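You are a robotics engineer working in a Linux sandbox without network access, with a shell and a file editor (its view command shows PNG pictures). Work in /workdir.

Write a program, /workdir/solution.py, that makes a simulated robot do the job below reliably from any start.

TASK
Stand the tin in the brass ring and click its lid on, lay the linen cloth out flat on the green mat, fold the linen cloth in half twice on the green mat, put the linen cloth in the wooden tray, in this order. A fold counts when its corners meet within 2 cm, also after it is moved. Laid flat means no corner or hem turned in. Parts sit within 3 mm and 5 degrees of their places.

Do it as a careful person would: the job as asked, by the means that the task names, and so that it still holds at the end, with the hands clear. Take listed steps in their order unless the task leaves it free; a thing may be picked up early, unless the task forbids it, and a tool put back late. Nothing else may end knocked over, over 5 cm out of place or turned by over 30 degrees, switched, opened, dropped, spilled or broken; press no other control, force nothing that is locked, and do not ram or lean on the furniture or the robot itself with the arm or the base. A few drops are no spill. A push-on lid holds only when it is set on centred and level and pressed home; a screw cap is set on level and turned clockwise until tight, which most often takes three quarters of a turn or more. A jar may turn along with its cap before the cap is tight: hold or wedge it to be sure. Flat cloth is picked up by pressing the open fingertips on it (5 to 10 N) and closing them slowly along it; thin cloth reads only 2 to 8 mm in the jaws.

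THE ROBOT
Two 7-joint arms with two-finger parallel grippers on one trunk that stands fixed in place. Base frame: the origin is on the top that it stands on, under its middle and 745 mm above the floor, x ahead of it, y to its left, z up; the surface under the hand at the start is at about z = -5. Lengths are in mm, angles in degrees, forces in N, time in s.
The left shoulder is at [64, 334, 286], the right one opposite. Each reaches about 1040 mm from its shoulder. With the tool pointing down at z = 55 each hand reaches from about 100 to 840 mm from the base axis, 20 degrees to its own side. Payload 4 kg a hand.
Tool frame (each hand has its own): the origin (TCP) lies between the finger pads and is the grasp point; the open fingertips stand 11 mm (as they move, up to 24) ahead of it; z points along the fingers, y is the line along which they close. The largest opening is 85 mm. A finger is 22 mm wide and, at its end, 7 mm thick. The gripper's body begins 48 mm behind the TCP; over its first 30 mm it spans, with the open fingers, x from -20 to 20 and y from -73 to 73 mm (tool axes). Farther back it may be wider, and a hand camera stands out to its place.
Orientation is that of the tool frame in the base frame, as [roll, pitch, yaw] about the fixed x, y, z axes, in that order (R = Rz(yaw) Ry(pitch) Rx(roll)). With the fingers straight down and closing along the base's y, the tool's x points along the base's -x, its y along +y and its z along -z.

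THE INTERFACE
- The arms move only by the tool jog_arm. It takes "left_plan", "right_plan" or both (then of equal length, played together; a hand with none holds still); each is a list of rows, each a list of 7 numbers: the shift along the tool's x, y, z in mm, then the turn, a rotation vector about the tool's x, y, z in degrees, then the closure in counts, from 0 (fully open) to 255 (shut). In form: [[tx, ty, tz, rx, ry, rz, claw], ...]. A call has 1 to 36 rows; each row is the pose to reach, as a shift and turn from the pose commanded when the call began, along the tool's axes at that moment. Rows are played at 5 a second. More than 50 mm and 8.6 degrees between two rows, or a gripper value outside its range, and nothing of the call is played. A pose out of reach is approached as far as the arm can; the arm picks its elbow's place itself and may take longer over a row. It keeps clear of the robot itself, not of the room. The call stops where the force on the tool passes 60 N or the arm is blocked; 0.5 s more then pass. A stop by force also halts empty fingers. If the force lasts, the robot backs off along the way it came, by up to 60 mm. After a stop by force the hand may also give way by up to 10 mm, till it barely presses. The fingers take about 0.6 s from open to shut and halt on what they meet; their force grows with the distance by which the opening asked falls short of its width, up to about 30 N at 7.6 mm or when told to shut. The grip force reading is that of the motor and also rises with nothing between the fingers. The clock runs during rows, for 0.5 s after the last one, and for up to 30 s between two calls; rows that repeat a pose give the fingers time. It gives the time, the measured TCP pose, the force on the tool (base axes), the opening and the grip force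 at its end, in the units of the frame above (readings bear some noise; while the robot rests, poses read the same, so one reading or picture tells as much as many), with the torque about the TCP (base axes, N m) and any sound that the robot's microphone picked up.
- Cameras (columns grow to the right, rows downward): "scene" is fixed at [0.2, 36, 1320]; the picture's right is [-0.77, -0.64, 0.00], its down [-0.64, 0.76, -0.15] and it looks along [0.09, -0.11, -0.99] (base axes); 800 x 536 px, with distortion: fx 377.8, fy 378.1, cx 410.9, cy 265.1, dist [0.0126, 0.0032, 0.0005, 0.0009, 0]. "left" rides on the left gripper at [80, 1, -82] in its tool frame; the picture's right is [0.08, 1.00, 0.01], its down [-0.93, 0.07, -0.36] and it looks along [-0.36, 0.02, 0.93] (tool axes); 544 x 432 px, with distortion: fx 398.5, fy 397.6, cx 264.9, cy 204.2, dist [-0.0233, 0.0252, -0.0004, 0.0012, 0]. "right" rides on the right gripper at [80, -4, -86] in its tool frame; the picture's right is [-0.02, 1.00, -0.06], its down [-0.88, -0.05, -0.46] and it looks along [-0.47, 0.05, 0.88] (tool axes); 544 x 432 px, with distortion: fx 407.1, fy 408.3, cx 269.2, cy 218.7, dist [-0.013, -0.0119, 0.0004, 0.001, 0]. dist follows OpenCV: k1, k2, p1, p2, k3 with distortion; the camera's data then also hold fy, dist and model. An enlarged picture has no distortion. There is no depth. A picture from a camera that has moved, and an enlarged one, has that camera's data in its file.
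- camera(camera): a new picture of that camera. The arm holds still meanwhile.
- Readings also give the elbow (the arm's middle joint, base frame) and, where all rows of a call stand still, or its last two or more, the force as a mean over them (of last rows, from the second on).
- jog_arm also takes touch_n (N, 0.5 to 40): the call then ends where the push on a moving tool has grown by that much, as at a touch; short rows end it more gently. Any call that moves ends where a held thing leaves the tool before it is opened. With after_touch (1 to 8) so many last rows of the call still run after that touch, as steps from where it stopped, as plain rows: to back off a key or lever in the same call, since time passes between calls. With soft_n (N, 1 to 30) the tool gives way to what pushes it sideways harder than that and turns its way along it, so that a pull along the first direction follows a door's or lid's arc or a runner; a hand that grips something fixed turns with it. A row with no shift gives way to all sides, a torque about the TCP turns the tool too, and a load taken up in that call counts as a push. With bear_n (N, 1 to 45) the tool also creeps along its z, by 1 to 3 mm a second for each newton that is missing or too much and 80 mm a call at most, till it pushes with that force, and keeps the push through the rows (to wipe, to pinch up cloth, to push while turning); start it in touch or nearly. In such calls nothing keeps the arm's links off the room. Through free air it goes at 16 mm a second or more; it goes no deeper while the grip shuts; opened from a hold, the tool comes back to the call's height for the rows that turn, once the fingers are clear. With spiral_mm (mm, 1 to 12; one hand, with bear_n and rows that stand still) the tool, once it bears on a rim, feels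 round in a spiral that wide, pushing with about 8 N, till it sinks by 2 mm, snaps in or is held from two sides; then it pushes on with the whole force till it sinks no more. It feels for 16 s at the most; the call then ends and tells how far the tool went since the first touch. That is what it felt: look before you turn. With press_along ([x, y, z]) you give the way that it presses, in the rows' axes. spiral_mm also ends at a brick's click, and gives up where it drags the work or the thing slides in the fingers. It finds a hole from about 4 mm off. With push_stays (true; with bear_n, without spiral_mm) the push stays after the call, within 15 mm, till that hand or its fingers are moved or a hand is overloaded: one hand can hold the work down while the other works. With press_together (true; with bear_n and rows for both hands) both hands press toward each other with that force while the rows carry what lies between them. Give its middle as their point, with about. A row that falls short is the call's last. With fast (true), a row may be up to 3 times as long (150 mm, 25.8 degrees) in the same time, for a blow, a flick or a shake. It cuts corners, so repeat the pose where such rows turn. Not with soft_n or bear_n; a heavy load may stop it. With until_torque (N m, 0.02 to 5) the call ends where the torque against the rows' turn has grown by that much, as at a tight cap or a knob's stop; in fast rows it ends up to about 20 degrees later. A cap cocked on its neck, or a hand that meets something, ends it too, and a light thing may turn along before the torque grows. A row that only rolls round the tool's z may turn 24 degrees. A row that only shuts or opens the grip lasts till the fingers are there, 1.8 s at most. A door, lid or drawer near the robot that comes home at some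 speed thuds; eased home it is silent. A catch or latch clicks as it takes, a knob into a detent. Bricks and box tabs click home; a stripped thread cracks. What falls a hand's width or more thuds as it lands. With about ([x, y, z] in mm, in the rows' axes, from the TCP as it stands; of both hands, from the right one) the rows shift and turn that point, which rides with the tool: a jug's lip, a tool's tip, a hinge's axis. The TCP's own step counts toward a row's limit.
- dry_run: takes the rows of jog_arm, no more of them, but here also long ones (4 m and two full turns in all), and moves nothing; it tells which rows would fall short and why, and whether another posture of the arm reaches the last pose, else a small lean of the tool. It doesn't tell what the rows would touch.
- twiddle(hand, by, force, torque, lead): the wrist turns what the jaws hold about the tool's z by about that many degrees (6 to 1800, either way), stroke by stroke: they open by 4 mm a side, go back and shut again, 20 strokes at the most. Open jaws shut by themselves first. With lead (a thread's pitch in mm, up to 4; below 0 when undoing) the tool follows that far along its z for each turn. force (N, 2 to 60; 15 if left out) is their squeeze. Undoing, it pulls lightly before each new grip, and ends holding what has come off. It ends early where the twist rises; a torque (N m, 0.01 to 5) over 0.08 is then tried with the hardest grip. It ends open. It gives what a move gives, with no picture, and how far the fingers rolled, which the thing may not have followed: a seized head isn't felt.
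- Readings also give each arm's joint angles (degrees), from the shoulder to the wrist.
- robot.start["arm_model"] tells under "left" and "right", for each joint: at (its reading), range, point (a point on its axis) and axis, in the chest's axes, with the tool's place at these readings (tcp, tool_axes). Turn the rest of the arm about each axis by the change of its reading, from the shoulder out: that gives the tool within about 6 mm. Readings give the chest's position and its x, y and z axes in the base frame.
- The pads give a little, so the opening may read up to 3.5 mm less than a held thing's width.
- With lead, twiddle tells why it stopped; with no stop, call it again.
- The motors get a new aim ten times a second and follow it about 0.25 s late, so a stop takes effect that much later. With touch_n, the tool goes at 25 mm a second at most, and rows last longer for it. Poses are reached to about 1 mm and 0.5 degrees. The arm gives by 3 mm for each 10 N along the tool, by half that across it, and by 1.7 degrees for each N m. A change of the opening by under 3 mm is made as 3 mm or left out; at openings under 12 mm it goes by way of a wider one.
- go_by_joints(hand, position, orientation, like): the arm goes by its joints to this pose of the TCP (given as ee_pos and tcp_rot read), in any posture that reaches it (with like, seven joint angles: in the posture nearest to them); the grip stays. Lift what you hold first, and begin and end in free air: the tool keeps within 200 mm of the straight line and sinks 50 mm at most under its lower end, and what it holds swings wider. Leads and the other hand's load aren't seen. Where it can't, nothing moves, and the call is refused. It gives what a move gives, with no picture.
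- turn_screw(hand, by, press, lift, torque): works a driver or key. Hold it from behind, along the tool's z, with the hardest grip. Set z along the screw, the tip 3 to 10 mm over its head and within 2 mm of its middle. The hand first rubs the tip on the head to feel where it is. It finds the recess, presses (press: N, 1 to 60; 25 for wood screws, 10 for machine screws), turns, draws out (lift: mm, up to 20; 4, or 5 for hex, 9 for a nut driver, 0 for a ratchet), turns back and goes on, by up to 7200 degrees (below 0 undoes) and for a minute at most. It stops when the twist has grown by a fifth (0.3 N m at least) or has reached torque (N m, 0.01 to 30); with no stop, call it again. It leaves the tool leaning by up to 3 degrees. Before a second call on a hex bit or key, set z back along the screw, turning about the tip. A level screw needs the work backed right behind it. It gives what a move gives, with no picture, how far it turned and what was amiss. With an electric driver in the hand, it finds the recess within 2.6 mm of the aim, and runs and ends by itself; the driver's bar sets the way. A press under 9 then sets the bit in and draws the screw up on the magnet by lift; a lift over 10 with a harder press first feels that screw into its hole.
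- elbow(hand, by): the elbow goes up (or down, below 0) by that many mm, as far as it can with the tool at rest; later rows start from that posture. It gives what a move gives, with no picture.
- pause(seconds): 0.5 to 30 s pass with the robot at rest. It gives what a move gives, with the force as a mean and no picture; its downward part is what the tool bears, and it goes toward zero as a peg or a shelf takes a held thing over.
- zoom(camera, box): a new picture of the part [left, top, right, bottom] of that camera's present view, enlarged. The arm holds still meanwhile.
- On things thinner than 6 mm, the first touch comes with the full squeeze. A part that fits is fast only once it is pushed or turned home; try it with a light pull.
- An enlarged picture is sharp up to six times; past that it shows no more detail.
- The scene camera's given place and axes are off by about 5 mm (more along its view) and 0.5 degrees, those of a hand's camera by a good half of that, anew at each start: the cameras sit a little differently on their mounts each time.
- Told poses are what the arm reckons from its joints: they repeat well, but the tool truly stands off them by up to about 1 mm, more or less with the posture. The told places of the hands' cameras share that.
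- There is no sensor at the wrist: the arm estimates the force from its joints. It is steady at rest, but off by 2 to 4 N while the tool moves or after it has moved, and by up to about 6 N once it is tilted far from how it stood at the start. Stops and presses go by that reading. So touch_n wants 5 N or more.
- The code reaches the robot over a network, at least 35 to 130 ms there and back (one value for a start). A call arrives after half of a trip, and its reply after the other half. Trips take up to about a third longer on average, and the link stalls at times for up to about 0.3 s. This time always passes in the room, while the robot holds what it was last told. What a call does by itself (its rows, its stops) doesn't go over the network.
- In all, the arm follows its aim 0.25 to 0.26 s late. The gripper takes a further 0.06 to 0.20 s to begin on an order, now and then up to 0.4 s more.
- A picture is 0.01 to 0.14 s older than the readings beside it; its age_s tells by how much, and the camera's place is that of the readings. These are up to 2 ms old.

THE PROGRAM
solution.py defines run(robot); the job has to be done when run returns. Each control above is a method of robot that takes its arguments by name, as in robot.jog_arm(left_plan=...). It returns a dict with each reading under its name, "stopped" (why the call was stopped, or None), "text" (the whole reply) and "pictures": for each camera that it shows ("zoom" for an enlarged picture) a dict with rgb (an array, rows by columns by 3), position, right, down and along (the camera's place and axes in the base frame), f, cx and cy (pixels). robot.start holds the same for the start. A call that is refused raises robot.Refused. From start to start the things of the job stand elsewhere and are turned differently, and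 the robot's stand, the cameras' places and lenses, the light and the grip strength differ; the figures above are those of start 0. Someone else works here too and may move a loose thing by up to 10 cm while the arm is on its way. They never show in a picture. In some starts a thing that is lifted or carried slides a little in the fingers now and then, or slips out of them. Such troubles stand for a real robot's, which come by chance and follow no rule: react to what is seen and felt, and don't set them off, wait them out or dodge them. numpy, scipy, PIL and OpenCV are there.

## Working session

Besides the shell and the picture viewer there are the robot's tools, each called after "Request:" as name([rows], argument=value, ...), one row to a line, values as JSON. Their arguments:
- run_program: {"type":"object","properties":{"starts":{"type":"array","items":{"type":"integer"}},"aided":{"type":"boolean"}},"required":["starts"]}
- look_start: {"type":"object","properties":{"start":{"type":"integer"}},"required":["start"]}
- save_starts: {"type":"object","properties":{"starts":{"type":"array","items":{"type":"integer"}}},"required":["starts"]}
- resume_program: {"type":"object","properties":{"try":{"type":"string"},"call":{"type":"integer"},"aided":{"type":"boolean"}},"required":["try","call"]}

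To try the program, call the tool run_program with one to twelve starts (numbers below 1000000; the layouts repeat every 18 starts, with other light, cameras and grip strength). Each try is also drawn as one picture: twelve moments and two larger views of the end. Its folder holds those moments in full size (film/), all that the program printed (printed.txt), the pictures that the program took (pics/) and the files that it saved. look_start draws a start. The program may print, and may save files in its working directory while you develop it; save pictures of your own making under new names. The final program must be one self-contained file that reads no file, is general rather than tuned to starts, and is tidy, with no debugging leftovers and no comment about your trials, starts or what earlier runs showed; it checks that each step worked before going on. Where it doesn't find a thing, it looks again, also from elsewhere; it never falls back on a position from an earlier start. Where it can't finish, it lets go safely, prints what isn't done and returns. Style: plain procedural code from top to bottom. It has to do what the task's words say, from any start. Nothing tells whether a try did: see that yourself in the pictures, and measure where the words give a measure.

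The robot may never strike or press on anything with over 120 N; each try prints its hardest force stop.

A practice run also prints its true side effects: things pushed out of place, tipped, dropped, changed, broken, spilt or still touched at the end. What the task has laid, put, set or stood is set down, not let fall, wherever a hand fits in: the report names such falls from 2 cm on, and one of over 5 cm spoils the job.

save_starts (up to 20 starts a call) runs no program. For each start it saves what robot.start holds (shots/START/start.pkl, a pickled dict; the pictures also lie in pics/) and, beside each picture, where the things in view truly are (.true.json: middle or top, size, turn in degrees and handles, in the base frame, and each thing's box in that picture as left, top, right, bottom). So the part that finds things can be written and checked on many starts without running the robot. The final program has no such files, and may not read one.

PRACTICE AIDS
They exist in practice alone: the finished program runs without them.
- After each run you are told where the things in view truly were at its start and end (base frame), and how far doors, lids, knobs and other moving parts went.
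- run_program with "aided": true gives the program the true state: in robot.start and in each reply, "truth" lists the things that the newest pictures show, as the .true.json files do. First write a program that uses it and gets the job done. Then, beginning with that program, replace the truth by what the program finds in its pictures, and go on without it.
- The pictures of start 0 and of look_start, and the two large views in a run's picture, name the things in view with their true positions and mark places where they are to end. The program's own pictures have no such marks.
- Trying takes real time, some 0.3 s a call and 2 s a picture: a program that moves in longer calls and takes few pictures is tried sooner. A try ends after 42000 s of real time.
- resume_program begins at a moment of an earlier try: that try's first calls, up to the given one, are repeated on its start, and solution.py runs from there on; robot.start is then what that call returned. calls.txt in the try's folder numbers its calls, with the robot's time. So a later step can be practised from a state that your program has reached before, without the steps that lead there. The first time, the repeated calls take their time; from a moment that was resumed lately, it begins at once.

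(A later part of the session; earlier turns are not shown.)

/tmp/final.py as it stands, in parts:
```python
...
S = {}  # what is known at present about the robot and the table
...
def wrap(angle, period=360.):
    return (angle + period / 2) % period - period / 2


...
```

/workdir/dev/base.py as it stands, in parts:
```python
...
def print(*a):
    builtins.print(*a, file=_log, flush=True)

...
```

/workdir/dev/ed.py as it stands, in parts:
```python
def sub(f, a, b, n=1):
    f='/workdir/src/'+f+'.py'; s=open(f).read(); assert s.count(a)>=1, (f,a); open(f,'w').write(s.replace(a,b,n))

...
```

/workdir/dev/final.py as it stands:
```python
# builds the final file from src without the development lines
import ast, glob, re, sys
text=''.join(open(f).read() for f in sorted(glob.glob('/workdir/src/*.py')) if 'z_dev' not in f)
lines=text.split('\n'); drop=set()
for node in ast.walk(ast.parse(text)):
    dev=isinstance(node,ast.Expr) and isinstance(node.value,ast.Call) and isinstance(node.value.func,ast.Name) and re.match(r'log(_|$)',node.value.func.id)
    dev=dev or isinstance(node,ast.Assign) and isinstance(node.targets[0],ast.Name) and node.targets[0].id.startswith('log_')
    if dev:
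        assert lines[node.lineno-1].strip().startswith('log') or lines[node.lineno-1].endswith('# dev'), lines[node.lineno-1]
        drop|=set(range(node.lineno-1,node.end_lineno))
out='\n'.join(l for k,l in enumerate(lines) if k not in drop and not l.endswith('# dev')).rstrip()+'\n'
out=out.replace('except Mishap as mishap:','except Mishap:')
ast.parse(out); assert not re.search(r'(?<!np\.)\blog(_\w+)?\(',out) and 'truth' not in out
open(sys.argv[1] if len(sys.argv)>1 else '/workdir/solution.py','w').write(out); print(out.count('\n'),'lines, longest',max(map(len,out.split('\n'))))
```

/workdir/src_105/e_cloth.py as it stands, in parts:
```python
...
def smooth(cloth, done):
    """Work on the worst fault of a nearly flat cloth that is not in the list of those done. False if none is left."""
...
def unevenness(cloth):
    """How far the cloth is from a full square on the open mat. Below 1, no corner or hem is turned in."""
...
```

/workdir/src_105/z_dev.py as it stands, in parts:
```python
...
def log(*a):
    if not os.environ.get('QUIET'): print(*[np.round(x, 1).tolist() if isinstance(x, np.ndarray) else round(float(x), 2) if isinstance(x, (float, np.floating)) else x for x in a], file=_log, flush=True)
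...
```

View /workdir/out/m2.png

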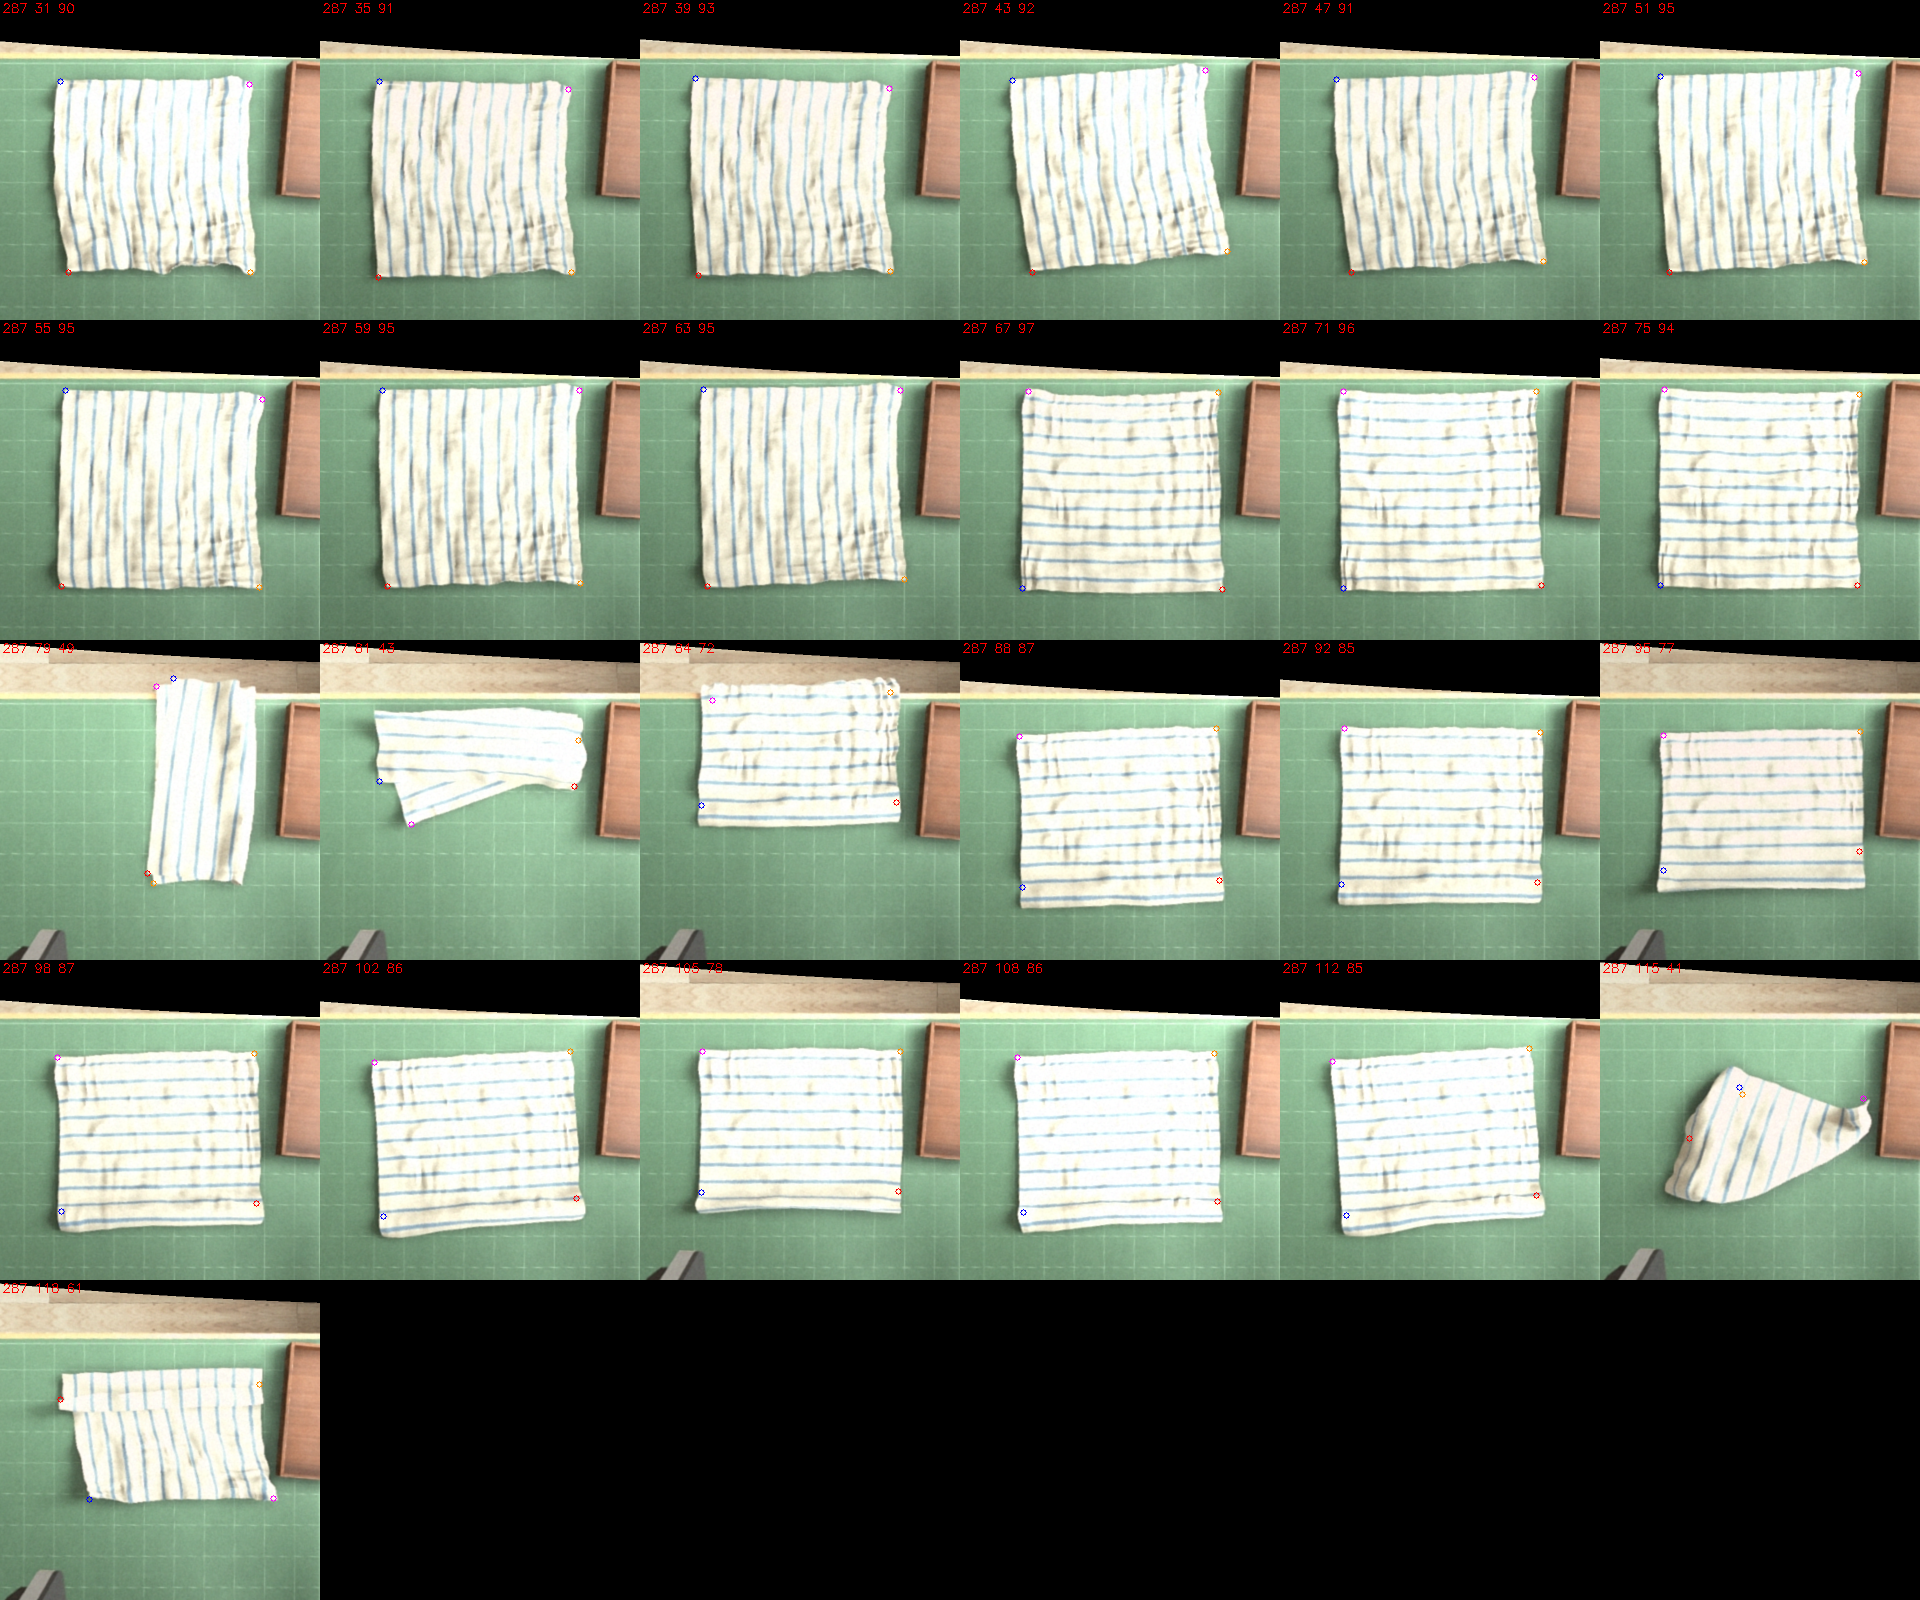

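View /workdir/out/m1.png

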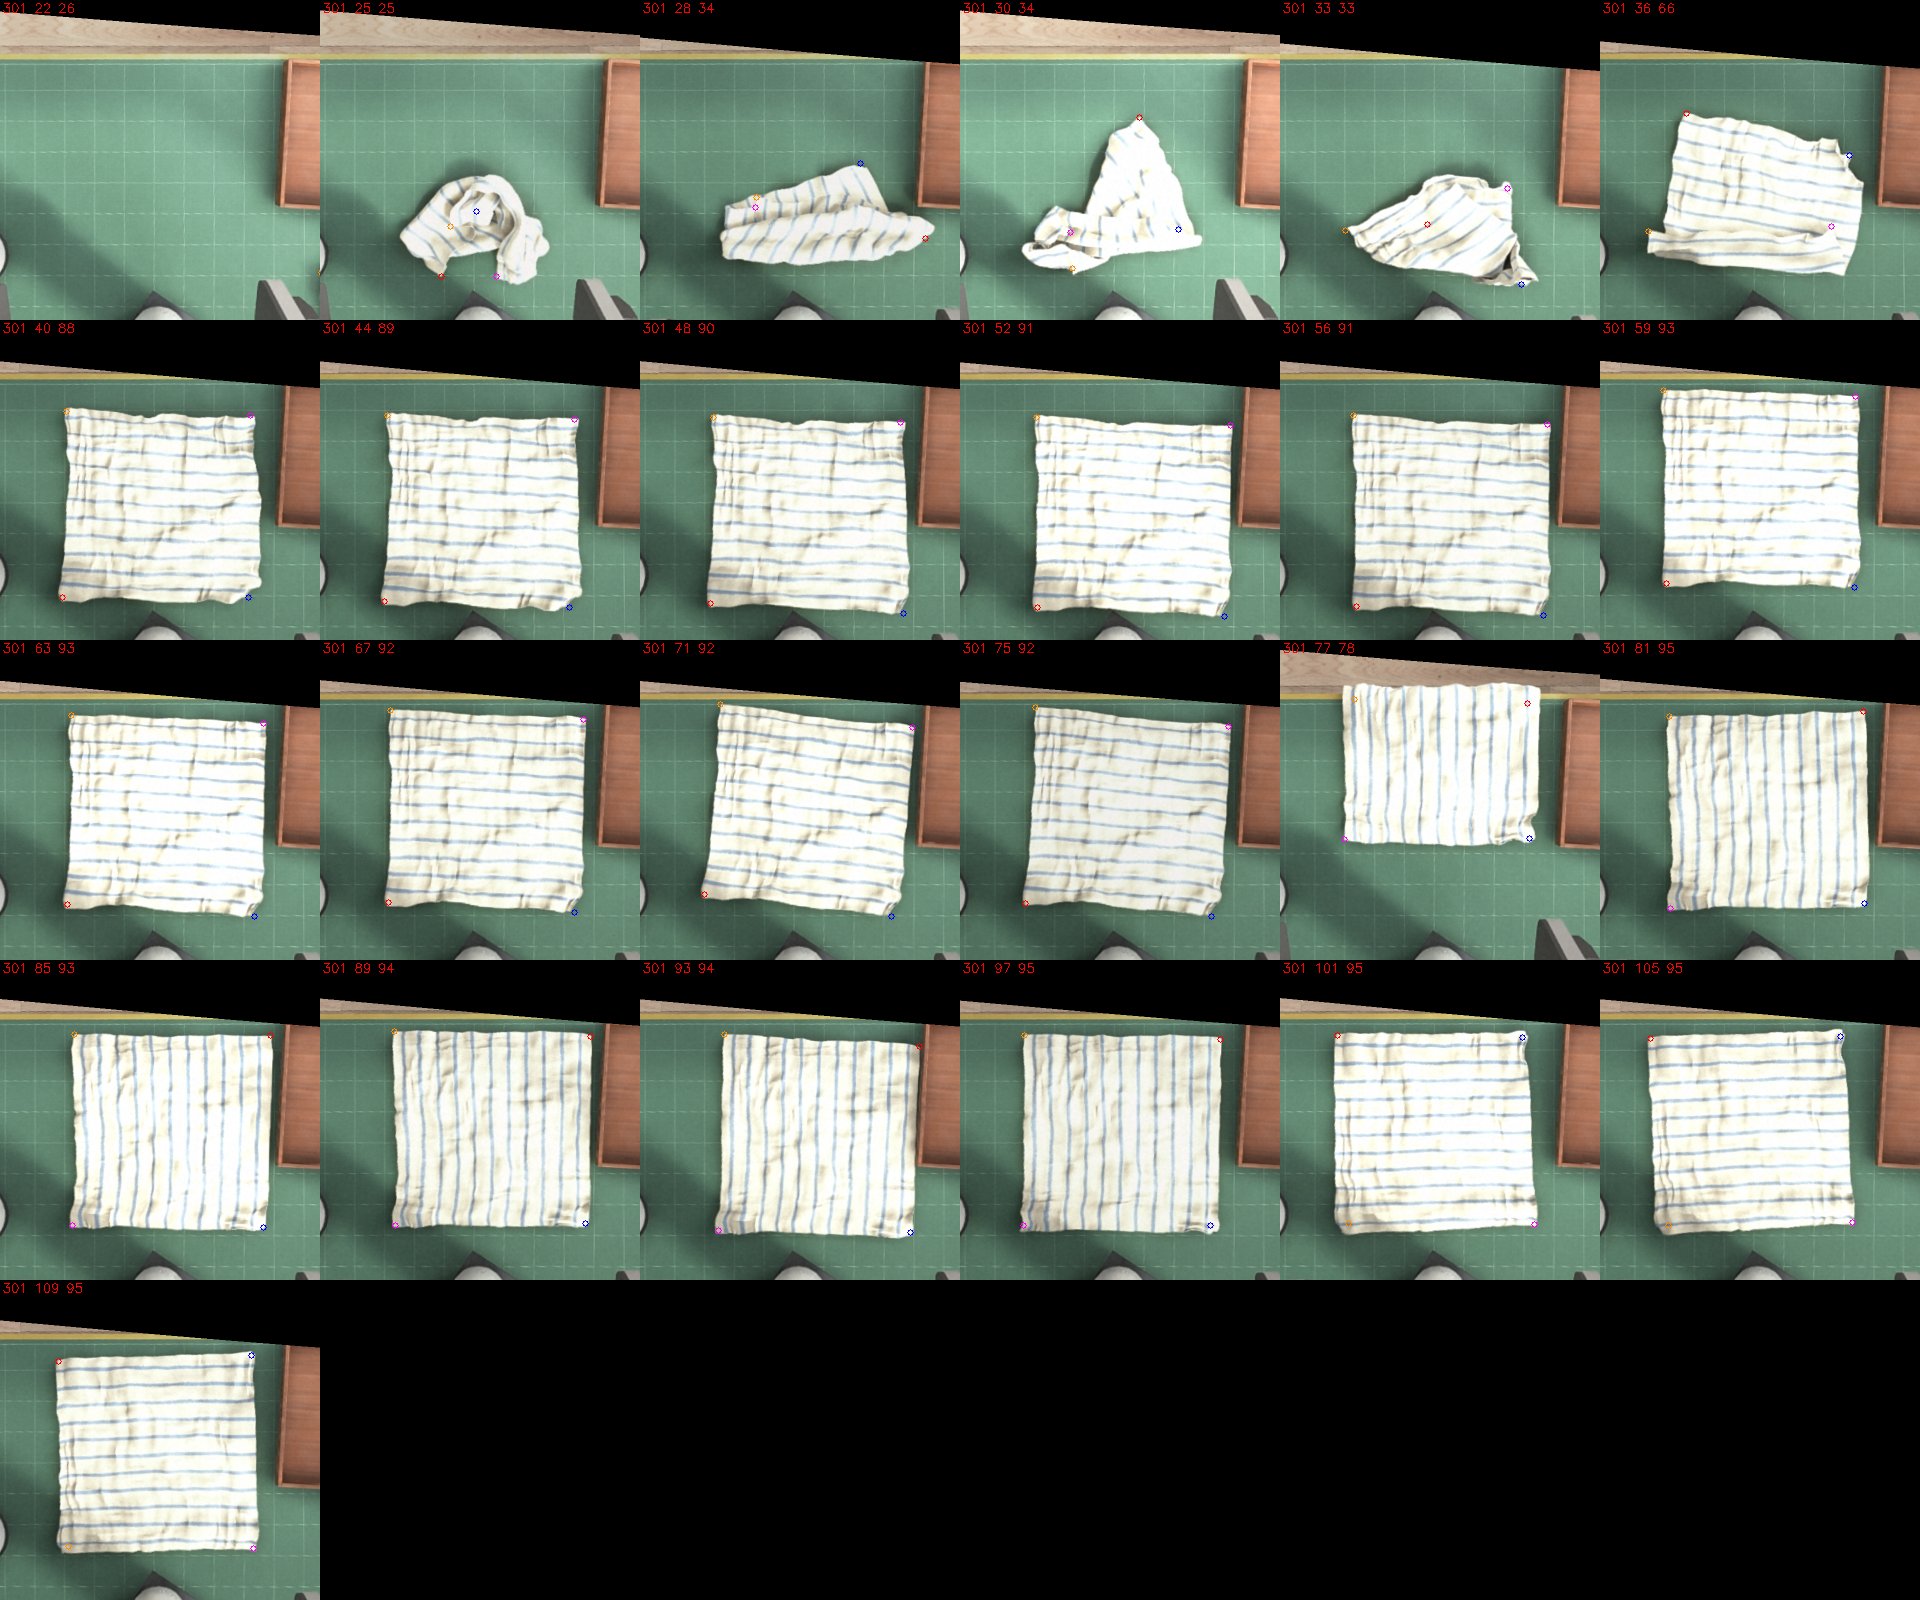

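```bash
cd /workdir/dev; cat > t101.py <<'E'
import glob,re,numpy as np,sys
rounds=[]
for r in sys.argv[1:]:
  for f in sorted(glob.glob(f'/workdir/runs/{r}_start*/log.txt')):
    st=int(f.split('start')[1].split('/')[0]); cur=[]; last=None; fold=False
    for l in open(f):
        if l.startswith('CLOTH'): op=float(l.split()[1])
        if l.startswith('   seen'):
            m=re.match(r'\s+seen (\[.*?\]) skew (\S+) (\S+) wavy (\S+) blunt (\S+) hidden (\d+)',l)
            s=np.array(eval(m[1])); last=(op,float(m[4])/9,float(m[5])/6.5,(338-s.min())/13,abs(float(m[3]))/9)
        if l.startswith(('smooth','square')) and (not cur or cur[-1][1] is not last): cur.append((l[:2],last))
        if l.startswith(('span','shake','AT air')):
            if cur or l.startswith('AT air'): rounds.append((st,cur+[('end',last)],l.startswith('AT air')))
            cur=[]
from collections import Counter
n=lambda c:sum(k=='sm' for k,_ in c)
for k in range(10): print(k,'accepted',sum(n(c)==k and ok for _,c,ok in rounds),'not',sum(n(c)==k and not ok for _,c,ok in rounds))
for st,c,ok in rounds:
    if n(c)>=5: print(st,'OK ' if ok else 'no ','%d'%(100*c[-1][1][0]),' '.join('%s%.1f'%('wbsk'[np.argmax(v[1:])],max(v[1:]))+('q' if k=='sq' else '') for k,v in c), np.round(c[-1][1][1:],1))
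E
python3 t101.py 104 105 106
```

```text
0 accepted 9 not 0
1 accepted 4 not 3
2 accepted 12 not 3
3 accepted 7 not 7
4 accepted 11 not 7
5 accepted 4 not 11
6 accepted 4 not 10
7 accepted 4 not 8
8 accepted 0 not 7
9 accepted 0 not 1
1002 no  95 k3.9 k4.3 k4.6 k4.0 k4.3 k4.1 k6.0 k6.1 k6.3q k3.6 [1.2 1.6 1.5 3.6]
1002 OK  97 k4.2 k4.2 k3.6 k2.2 k2.2 k2.4q k1.2q k0.9q k0.8 [0.5 0.8 0.5 0.8]
1003 no  92 s3.7 k3.9 k3.8 k3.9 k3.0 k3.2 k2.6 k2.4 [1.  1.5 1.8 2.4]
1003 OK  94 b1.7 b1.5 k1.9 k1.6 k1.3 b1.3 k1.2q s0.8 [0.4 0.7 0.8 0.6]
1003 OK  94 k1.7 k2.1 k2.1 k2.3 k2.6 k2.0 k1.9 k2.0q s1.2q s0.9 [0.8 0.1 0.9 0.2]
253 OK  97 k2.9 k3.3 k3.3 k3.1 k3.1 k2.3 k2.4q k0.9q b0.7 [0.5 0.7 0.2 0.3]
253 no  96 k4.8 k2.6 k2.4 k4.6 k4.9 k4.9 [2.1 2.7 2.  4.9]
257 no  91 s1.8 w1.5 s1.5 s1.4 w1.3 s1.4 s1.7 s1.6 [1.3 0.6 1.6 0.4]
257 no  92 w1.5 w1.3 w1.4 w1.3 w1.5 w1.4 s1.4 s1.5 [1.1 0.3 1.5 0.7]
257 OK  96 k1.3 k1.7 k1.6 k1.3 k1.0 s0.9 k1.2q w0.7 [0.7 0.5 0.4 0.6]
260 no  95 b1.8 s1.2 s1.0 s1.2 s1.1 s1.1 [0.8 0.9 1.1 0.4]
260 OK  94 s1.2 s1.5 k1.1 k1.1 k1.8 k1.8q w0.8q w0.8 [0.8 0.5 0.7 0.3]
262 OK  94 k5.3 k4.9 k5.2 k5.3 k4.7 k4.0q k2.2q k1.2q b0.9 [0.5 0.9 0.8 0.6]
262 no  92 s2.8 s2.8 s2.2 s2.5 s2.6 s2.8 [1.4 2.  2.8 0.2]
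263 no  94 s3.0 s1.9 s2.2 s2.0 s1.7 s1.6 s1.7 [0.6 0.6 1.7 0.1]
264 no  93 k2.6 k2.7 b2.1 b2.2 b2.0 k2.7 k2.7 [0.7 2.  1.9 2.7]
264 no  95 k2.4 k2.8 k2.4 k2.6 k2.2 k2.2 [0.7 1.9 2.  2.2]
265 no  89 s4.2 k4.2 k4.7 s4.6 k5.4 k5.8 k5.8 k5.4 [0.7 1.9 3.5 5.4]
265 OK  96 k2.3 s1.9 k1.8 s1.5 s1.3 k1.4 k1.6q k0.9q s0.8 [0.5 0.1 0.8 0.2]
266 no  94 k4.0 k3.0 k2.2 s2.5 k2.3 k2.4 [1.1 2.  2.2 2.4]
268 no  93 s1.8 s2.0 s1.5 s2.5 s1.2 s1.4q s1.5 [ 0.7 -0.1  1.5  0.6]
272 no  95 w0.9 s1.2 s1.3 s1.3 s1.1 s1.2 k1.1 w1.1 w1.4q w1.4 [1.4 0.3 0.8 0. ]
275 no  92 s1.8 s2.0 s1.4 s1.4 s1.6 w1.4 s1.5q s1.4 [1.  0.7 1.4 0.4]
276 no  98 s2.1 b1.9 b1.4 k1.4 b1.5 k1.2 s1.2q b1.0 [0.6 1.  0.6 0.2]
277 no  95 s2.5 k2.4 s1.8 s1.6 s1.8 s1.9 s1.8 s1.6 s1.8q s1.5 [0.6 1.1 1.5 0.4]
277 no  94 s1.4 s1.3 b1.4 b1.6 b1.4 b1.3 b1.1 [0.6 1.1 1.1 0.6]
277 no  86 s3.7 s3.8 s4.1 s4.1 s4.2 s4.2 [0.6 1.4 4.2 0.3]
277 no  85 s4.6 s3.8 s4.2 s4.5 s4.4 s4.4 [0.5 1.1 4.4 0.3]
278 no  88 s3.0 k2.8 s3.0 s3.2 s3.3 s3.7 s3.7 [0.9 0.6 3.7 0.7]
278 no  95 k3.3 s2.7 s3.5 s3.3 s3.8 s3.7 s3.6 [1.1 1.5 3.6 2.6]
278 no  95 k4.8 k4.3 k4.2 k4.9 k4.4 k4.1 [0.9 1.8 1.4 4.1]
279 no  91 s2.3 s2.2 k2.0 k1.6 s1.8 s1.7 s1.6 s1.8 s1.5 [1.  1.5 1.5 0.6]
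280 no  97 s2.5 w1.7 w1.7 b1.1 s1.9 s1.9 [1.  1.5 1.9 0.3]
281 no  94 s1.9 s1.9 s1.7 s1.0 s0.8 s1.0 s1.1 s1.0 [0.5 0.7 1.  0.3]
281 OK  94 k1.4 s0.8 s1.4 s1.3 s0.8 s1.2 s1.2 b0.8 [0.5 0.8 0.7 0.4]
281 no  72 s3.2 s1.8 s1.5 s0.9 s1.0 s1.1 k0.8 s0.8 s1.5 s7.8 [1.1 1.8 7.8 1.9]
281 OK  96 k1.8 k1.7 k1.7 k1.7 k2.2 k2.0 k2.0 k2.0q k0.9q w0.8 [0.8 0.6 0.4 0.6]
286 no  93 s3.2 s1.5 s1.5 s1.8 s1.8 s1.5 s1.3 s1.3 [0.8 0.8 1.3 0.2]
286 no  96 b0.9 k1.2 b0.7 b0.8 k0.8 s0.9 k1.1q s0.9q s1.2 [0.9 0.6 1.2 0.1]
286 OK  96 k2.6 k2.8 k3.0 k3.2 k2.9 k2.2 k1.9 k2.2q k1.4q b0.9 [0.7 0.9 0.8 0.3]
287 no  95 s2.0 s2.5 s1.8 s2.0 s2.1 k1.9 s1.9 k2.1 k2.0q w1.3q w1.3 [1.3 1.  1.2 0.6]
287 no  95 b1.2 b1.4 s1.4 b1.1 b1.3 s1.2 b1.3 [0.9 1.3 0.8 0.4]
292 OK  95 k1.8 k1.2 s1.2 k1.1 k1.0 w1.0q w0.9 [0.9 0.7 0.7 0.3]
295 no  95 s2.4 b1.6 s1.6 s1.5 b1.3 s1.3 s1.2 s1.3 [0.9 1.2 1.3 0.3]
295 no  98 b1.5 b1.5 b1.7 b1.6 b1.6 b1.6 [0.7 1.6 1.2 1.6]
296 no  99 k1.0 b0.8 k0.9q s1.8 s1.5 b0.8 s0.8 w0.5 [0.5 0.4 0.5 0.3]
301 no  91 s4.0 s3.5 s3.1 b1.6 b1.6 s2.0 s2.1 s1.9 s1.9 [1.1 1.2 1.9 0.4]
301 no  92 s1.9 s2.1 s2.0 s2.0 s2.2 b2.0 s2.0 s1.9 s2.1 [1.5 1.7 2.1 0.8]
301 no  94 s1.2 k1.3 k1.3 s1.2 s1.3 s1.5 s1.7 s1.6 [0.7 0.7 1.6 0.1]
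```

```bash
cd /workdir; cp -r src src_106; cd dev; cat > e51.py <<'E'
from ed import sub, between
F='e_cloth'
sub(F, """            if smooth(cloth, smoothed):
""", """            if unevenness(cloth) > .85 and smooth(cloth, smoothed):
""")
sub(F, """- 1.5 * sum(abs(wrap(side - other)) < 45 for other in tried) + S['dice'].normal() * .05)""", """- 2 * np.sqrt(sum(abs(wrap(side - other)) < 45 for other in tried)) + S['dice'].normal() * .05)""")
E
grep -q "unevenness(cloth) > .85" ../src/e_cloth.py || python3 e51.py; python3 final.py; python3 lint.py; diff solution_102.py ../solution.py | head -330
```

```text
1927 lines, longest 121
unused top set()
claw shadows {'opening'}
tip_ahead shadows {'opening'}
tip_pose shadows {'opening'}
hold_pose shadows {'opening'}
changed shadows {'opening', 'rise'}
outline shadows {'run'}
fit_line shadows {'spread'}
four_sides shadows {'run'}
pinch_poses shadows {'opening'}
gathering shadows {'press'}
hem_likeness shadows {'run'}
slide_ways shadows {'press'}
drawing shadows {'press'}
finger_pose shadows {'opening'}
scoop_poses shadows {'opening'}
fold_again shadows {'opening'}
put_in_tray shadows {'opening'}
19a20,21
> HAND_BALLS = np.array([[0, 0, -60, 48], [0, 35, -60, 32], [0, -35, -60, 32], [85, 0, -90, 32],
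>                        [55, 0, -160, 50], [0, 0, -250, 50]], float)
131a134,164
> def hand_balls(q):
>     return q[:3] + HAND_BALLS[:, :3] @ tool_axes(q).T
> 
> 
> def usable(hand, q):
>     """Whether the arm reaches the pose with its hand clear of the trunk and of both arms' feet."""
>     posts = np.array([[15, 0], FOOT['left'], FOOT['right']])
>     gaps = np.linalg.norm(hand_balls(q)[:, None, :2] - posts, axis=-1) - HAND_BALLS[:, 3:]
>     return gaps.min() > 58 and in_reach(hand, q)
> 
> 
> def arm_balls(hand, q):
>     """Balls [x, y, z, radius] that cover an arm and its hand."""
>     shoulder, joints = lifted(FOOT[hand], SHOULDER_Z), posture(hand, q)
>     up, out = way(90 if joints is None else joints[1])
>     elbow = shoulder + UPPER_ARM * np.r_[unit(wrist(q)[:2] - FOOT[hand]) * out, up]
>     links = np.linspace([shoulder, elbow], [elbow, wrist(q)], 12).reshape(-1, 3)
>     return np.vstack([np.c_[links, np.full(len(links), 58)], np.c_[hand_balls(q), HAND_BALLS[:, 3]]])
> 
> 
> def clearance(first, second):
>     return (np.linalg.norm(first[:, None, :3] - second[:, :3], axis=-1) - first[:, 3:] - second[:, 3]).min()
> 
> 
> def side_by_side(left, right):
>     """Whether the arms are clear of each other, and neither reaches over the other."""
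>     first, second = map(arm_balls, HANDS, (left, right))
>     lines = [np.linspace(FOOT[hand], wrist(q)[:2], 25) for hand, q in zip(HANDS, (left, right))]
>     return np.linalg.norm(lines[0][:, None] - lines[1], axis=-1).min() > 135 and clearance(first, second) > 25
> 
> 
149a183,188
> def call(control, **arguments):
>     """Use one of the robot's controls, and count that."""
>     S['calls'] += 1
>     return getattr(S['robot'], control)(**arguments)
> 
> 
194c233
<         S['reply'] = S['robot'].jog_arm(**plans, **options)
---
>         S['reply'] = call('jog_arm', **plans, **options)
249,250c288,289
<         S['reply'] = S['robot'].go_by_joints(hand=hand, position=q[:3].tolist(), orientation=angles.tolist(),
<                                              like=joints.tolist())
---
>         S['reply'] = call('go_by_joints', hand=hand, position=q[:3].tolist(), orientation=angles.tolist(),
>                           like=joints.tolist())
252a292,295
>         other = HANDS[hand == 'left']
>         gaps = [clearance(arm_balls(hand, p), arm_balls(other, pose(other))) for p in np.linspace(pose(hand), q, 20)]
>         if min(gaps) < min(gaps[0], gaps[-1], 15) - 5:
>             raise Mishap('the %s arm is in the way' % other) from None
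301c344
<     reply = S['robot'].camera(camera=hand)
---
>     reply = call('camera', camera=hand)
554c597
<         picture = S['robot'].camera(camera='scene')['pictures']['scene']
---
>         picture = call('camera', camera='scene')['pictures']['scene']
1014c1057
< PATIENCE = 12000  # the time in seconds after which the cloth is not spread again
---
> PATIENCE = 2750  # the number of calls after which the cloth is not spread again
1018,1036d1060
< HAND_BALLS = np.array([[0, 0, -60, 48], [0, 35, -60, 32], [0, -35, -60, 32], [85, 0, -90, 32],
<                        [55, 0, -160, 50], [0, 0, -250, 50]], float)
< 
< 
< def hand_balls(q):
<     return q[:3] + HAND_BALLS[:, :3] @ tool_axes(q).T
< 
< 
< def usable(hand, q):
<     """Whether the arm reaches the pose with its hand clear of the trunk and of both arms' feet."""
<     posts = np.array([[15, 0], FOOT['left'], FOOT['right']])
<     gaps = np.linalg.norm(hand_balls(q)[:, None, :2] - posts, axis=-1) - HAND_BALLS[:, 3:]
<     return gaps.min() > 58 and in_reach(hand, q)
< 
< 
< def arms_apart(left, right):
<     arms = [np.linspace(FOOT[hand], wrist(q)[:2], 25) for hand, q in zip(HANDS, (left, right))]
<     gaps = np.linalg.norm(hand_balls(left)[:, None] - hand_balls(right), axis=-1) - HAND_BALLS[:, 3:] - HAND_BALLS[:, 3]
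<     return np.linalg.norm(arms[0][:, None] - arms[1], axis=-1).min() > 135 and gaps.min() > 25
1059,1060c1083,1085
<         jump(hand, raised(hand, goals[hand]))
<     play(in_step([{hand: changed(q, rise=up) for hand, q in goals.items()} for up in (40, 20, 8)], 25, 7))
---
>         jump(hand, np.r_[raised(hand, goals[hand])[:6], S['claw'][hand]])
>     tops = {hand: raised(hand, q) for hand, q in goals.items()}
>     play(in_step([tops] * 2 + [{hand: changed(q, rise=up) for hand, q in goals.items()} for up in (40, 20, 8)], 25, 7))
1094,1096c1119,1122
< def lift_off(hands=HANDS):
<     play(in_step([{hand: changed(hand, rise=up) for hand in hands} for up in (0, 3, 20)]
<                  + [{hand: raised(hand, pose(hand)) for hand in hands}], 32, 7))
---
> def lift_off(hands=HANDS, wide=False):
>     """Take the hands straight up, and open them wide on the way if that is asked."""
>     tops = {hand: changed(raised(hand, pose(hand)), opening=85 if wide else None) for hand in hands}
>     play(in_step([{hand: changed(hand, rise=up) for hand in hands} for up in (0, 3, 20, 45)] + [tops], 32, 7))
1113c1139
<     """After a mishap, lay down on the mat what is still held."""
---
>     """After a mishap, lay down on the mat what is still held, and take the arms out of each other's way."""
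1115,1117c1141,1144
<         holding = [hand for hand in HANDS if S['claw'][hand] > 240 and opening(hand) > HELD]
<         for hand in HANDS:
<             if hand not in holding[-1:] and S['claw'][hand] > 200:
---
>         holding = [hand for hand in HANDS if S['claw'][hand] > 240 and opening(hand) > HELD][-1:]
>         free = [hand for hand in HANDS if hand not in holding]
>         for hand in free:
>             if S['claw'][hand] > 200:
1119,1120c1146,1147
<         for hand in HANDS:
<             if holding and hand != holding[-1]:
---
>         for hand in free * 2:
>             with suppress(Mishap):
1122,1124c1149,1151
<         try:
<             if holding:
<                 drag_out(holding[-1])
---
>         with suppress(Mishap):
>             for hand in holding:
>                 drag_out(hand)
1126,1127d1152
<         except Mishap:
<             continue
1211c1236
<                      - 1.5 * sum(abs(wrap(side - other)) < 45 for other in tried) + S['dice'].normal() * .05)
---
>                      - 2 * np.sqrt(sum(abs(wrap(side - other)) < 45 for other in tried)) + S['dice'].normal() * .05)
1224c1249
<             if total > best[0] and can_spread(goals, turn) and arms_apart(left, right):
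---
>             if total > best[0] and can_spread(goals, turn) and side_by_side(left, right):
1289c1314
<     lift_off()
---
>     lift_off(wide=True)
1341a1367,1386
> def slide_ways(hand, path):
>     """The usable ways for a hand to follow a path, as (cost, poses, balls round the arm).
> 
>     Fingertips that glide over the cloth go with the flat of a finger ahead, or the slit between them would catch it,
>     and they had better trail than dig in.
>     """
>     (start, press), (end, _) = path
>     gliding, outward, ways = unit(end - start) * (press < 1), heading(start - FOOT[hand]), []
>     leans = [slant * way(outward) for slant in range(-24, 25, 3)]
>     leans += [slant * way(outward + turn) for slant in (-16, -8, 8, 16) for turn in (45, 90, 135)]
>     for yaw, lean in product(heading(S['u']) + 90 * np.arange(-2, 3), leans):
>         if abs(way(yaw) @ gliding) < .7:
>             poses = [tip_pose(xy, -depth, yaw, 0, lean) for xy, depth in ((start, 0), *path)]
>             if all(usable(hand, changed(q, rise=up)) for q in poses[1:] for up in (0, 40)):
>                 cost = length(lean) + max(lean @ gliding, 0) + abs(cross(lean, gliding))
>                 balls = [arm_balls(hand, p) for q in poses[1:] for p in (q, raised(hand, q))]
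>                 ways.append((cost + abs(yaw - middle_yaw(hand, start)) / 30 - SIDE[hand] * start[1] / 50, poses, balls))
>     return ways
> 
> 
1345c1390
<     Fingertips that glide over the cloth go with the flat of a finger ahead, or the slit between them would catch it.
---
>     A fingertip that should glide stops where it catches the cloth.
1347,1360c1392,1396
<     def ways(hand, path):
<         for yaw in heading(S['u']) + 90 * np.arange(-2, 3):
<             if path[0][1] < 1 and abs(way(yaw) @ unit(path[1][0] - path[0][0])) > .7:
<                 continue
<             for slant in sorted(range(-24, 25, 3), key=abs):
<                 poses = [tip_pose(xy, -press, yaw, 0, unit(path[0][0] - FOOT[hand]) * slant)
<                          for xy, press in [(path[0][0], 0), *path]]
<                 if all(usable(hand, changed(q, rise=up)) for q in poses for up in (0, 40)):
<                     yield poses
<                     break
< 
<     plans = [dict(zip(hands, both)) for hands in permutations(HANDS) for both in product(*map(ways, hands, paths))]
<     plans = [plan for plan in plans if len(plan) == 1 or all(map(arms_apart, plan['left'], plan['right']))]
<     if not plans:
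---
>     plans = [dict(zip(hands, both)) for hands in permutations(HANDS) for both in product(*map(slide_ways, hands, paths))]
>     for plan in sorted(plans, key=lambda plan: sum(cost for cost, _, _ in plan.values())):
>         if len(plan) == 1 or min(map(clearance, plan['left'][2], plan['right'][2])) > 25:
>             break
>     else:
1362,1369c1398,1411
<     plan = min(plans, key=lambda plan: sum(length(q[4:6]) + abs(q[3] - middle_yaw(hand, q)) / 30
<                                            - SIDE[hand] * q[1] / 50 for hand in plan for q in plan[hand]))
<     set_down({hand: path[0] for hand, path in plan.items()})
<     level = {hand: pose(hand)[2] - path[0][2] for hand, path in plan.items()}
<     stopped = play(in_step([{hand: changed(path[k + 1], rise=level[hand]) for hand, path in plan.items()}
<                             for k in (0, *range(len(paths[0])))], 7, 7))
<     lift_off(plan)
<     return not stopped
---
>     plan = {hand: poses for hand, (_, poses, _) in plan.items()}
>     set_down({hand: poses[0] for hand, poses in plan.items()})
>     start, end = ({hand: changed(poses[k], rise=pose(hand)[2] - poses[0][2]) for hand, poses in plan.items()}
>                   for k in (1, 2))
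>     if paths[0][0][1] < 1:
>         play({hand: [q] * 2 for hand, q in start.items()})
>         glider = next(iter(plan))
>         move(glider, end[glider], step=5, touch_n=10)
>     else:
>         play(in_step([start, start, end], 7, 7))
>     lift_off(plan, wide=True)
>     if len(plan) > 1:
>         park(min(HANDS, key=lambda hand: length(pose(hand)[:2] - FOOT['left'])))
>     return True
1406,1408c1448,1452
<     corner = corners[end] + 17 * way(heading(along) + 90) * np.sign(cross(along, corners.mean(0) - corners[end]))
<     beyond = min(17, tray_room(corner) - 17)
<     return slide(drawing(corner + along * 95, -along * (95 + beyond), .3), drawing(corner + along * 280, 0, 6))
---
>     inward = way(heading(along) + 90) * np.sign(cross(along, corners.mean(0) - corners[end]))
>     corner = corners[end] + 17 * inward
>     stroke = drawing(corner + along * 95, -along * (95 + min(17, tray_room(corner) - 17)), .3)
>     return any(slide(stroke, drawing(corner + along * far + inward * aside, 0, 7))
>                for far, aside in ((288, 3), (288, 70), (235, 3)))
1449a1494,1498
> def leeway():
>     """The checks keep a margin to what the job allows. They give it up (0 to 5 mm) as patience runs out."""
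>     return np.interp(S['calls'] / PATIENCE, [.5, .85], [0, 5])
> 
> 
1457c1506
<     while S['reply']['clock'] < PATIENCE:
---
>     while S['calls'] < PATIENCE:
1473c1522
<             if smooth(cloth, smoothed):
---
>             if unevenness(cloth) > .85 and smooth(cloth, smoothed):
1475c1524
<             if unevenness(cloth) < min(1 + nearly_flat / 12, 1.6):
---
>             if unevenness(cloth) < min(1 + nearly_flat / 12 + leeway() / 12, 1.6):
1500c1549
< NEAT, FAIR = 7.5, 10.5  # how far the outline may be off after the second fold, and at other times
---
> ROUGH, NEAT = 16, 10  # how far the outline may be off after the first fold, and after the second
1504c1553
< ARC = (.03, 30), (.2, 92), (.42, 150), (.6, 150), (.8, 98), (.94, 52), (1, 22), (1, 9)
---
> ARC = (.03, 30), (.2, 92), (.42, 150), (.6, 150), (.8, 98), (.91, 54), (.965, 24)
1542c1591
<     if max(-excess.min() - 2, excess.max(), wavy + 2, blunt.max() + 1) > allowed + S['leeway']:
---
>     if max(-excess.min() - 2, excess.max(), wavy + 2, blunt.max() + 1) > allowed + leeway():
1546a1596,1601
> def corners_from(cloth, toward):
>     """The corners of the outline, beginning with the one that lies farthest this way."""
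>     corners = four_sides(cloth)[0]
>     return np.roll(corners, -np.argmax(corners @ toward), 0)
> 
> 
1549,1550c1604
<     corners = four_sides(cloth)[0]
<     corners = np.roll(corners, -np.argmax(corners @ toward), 0)
---
>     corners = corners_from(cloth, toward)
1552,1556c1606,1609
<     if top_layer_short(cloth, corners) > 13.5 + S['leeway']:
<         raise Mishap('the top layer of the cloth falls short')
<     slanting = find(look_at(corners[0] - outward * 20, 190, lean=outward * 40))
<     if slanting is not None and (slanting['edge'] @ outward).max() - (cloth['edge'] @ outward).max() > 8 + S['leeway']:
<         raise Mishap('a corner of the cloth stands up')
---
>     slanting = find(look_at(corners[0] - outward * 20, 190, lean=outward * 40)) or cloth
>     stands = max((slanting['edge'] @ outward).max() - (cloth['edge'] @ outward).max(), 0)
>     if np.hypot(top_layer_short(cloth, corners), 1.5 * stands) > 13.5 + leeway():
>         raise Mishap('the top corner of the cloth falls short or stands up')
1629a1683,1699
> def push_cloth(middle, first, goal, ahead):
>     """Slide the folded cloth's middle to the goal, and turn the side that faces the `first` heading to the front.
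> 
>     The left hand's open fingertips press on it so far ahead of its middle, and all layers go along.
>     """
>     def at(t, height=0):
>         angle = first + (heading(S['u']) - 90 - first) * min(1, 1.3 * t)
>         return hold_pose('left', middle + (goal - middle) * t + way(angle) * ahead, height, angle, 85)
> 
>     park('right')
>     set_down({'left': at(0)})
>     level = pose('left')[2] - at(0)[2] - 1
>     if move('left', *(at(t, level) for t in np.linspace(0, 1, 20)), step=9):
>         raise Mishap('a move with the cloth was stopped')
>     lift_off(['left'])
> 
> 
1631c1701
<     """Lift the cloth by the middles of two opposite hems and lay it across the mat, one end over the table's edge."""
---
>     """Lift the cloth by the middles of two opposite hems and lay it across the mat. Returns where its middle lies."""
1635c1705
<     middle = (left + right) / 2 + way(axis + 90) * 3.5  # the lower half loses a little in the fold
---
>     middle = (left + right) / 2 + way(axis + 90) * 5  # the lower half loses a little in the fold
1663,1665c1733,1748
<     cloth = look_at_cloth(rest + S['u'] * 65 + S['v'] * 15, 500)
<     rear, front = folded_ends(cloth, False, FAIR)
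<     return rear, front, overhangs_of(cloth, rear, front, S['side'])
---
>     return rest + S['u'] * half / 2
> 
> 
> def set_at_edge(middle):
>     """Check the first fold, and slide the cloth until its end overhangs the table. Returns its ends and overhangs."""
>     for _ in range(3):
>         cloth = look_at_cloth(middle - S['u'] * 20 + S['v'] * 15, 500)
>         rear, front = folded_ends(cloth, False, ROUGH)
>         if top_layer_short(cloth, corners_from(cloth, S['u'] - S['v'])) > 9 + 2 * leeway():
>             raise Mishap('the top layer of the cloth falls short')
>         overhangs = overhangs_of(cloth, rear, front, S['side'])
>         missing = OVERHANG - overhangs - [0, 4]
>         if np.abs(missing).max() < 10:
>             return rear, front, overhangs
>         push_cloth(middle - S['v'] * missing.mean(), heading(S['u']) - 90, middle, 120 * np.sign(missing.mean()))
>     raise Mishap('the end of the cloth does not lie at the table\'s edge')
1674,1675d1756
<     if np.abs(overhangs - OVERHANG + [0, 4]).max() > 10:
<         raise Mishap('the end of the cloth does not lie at the table\'s edge')
```

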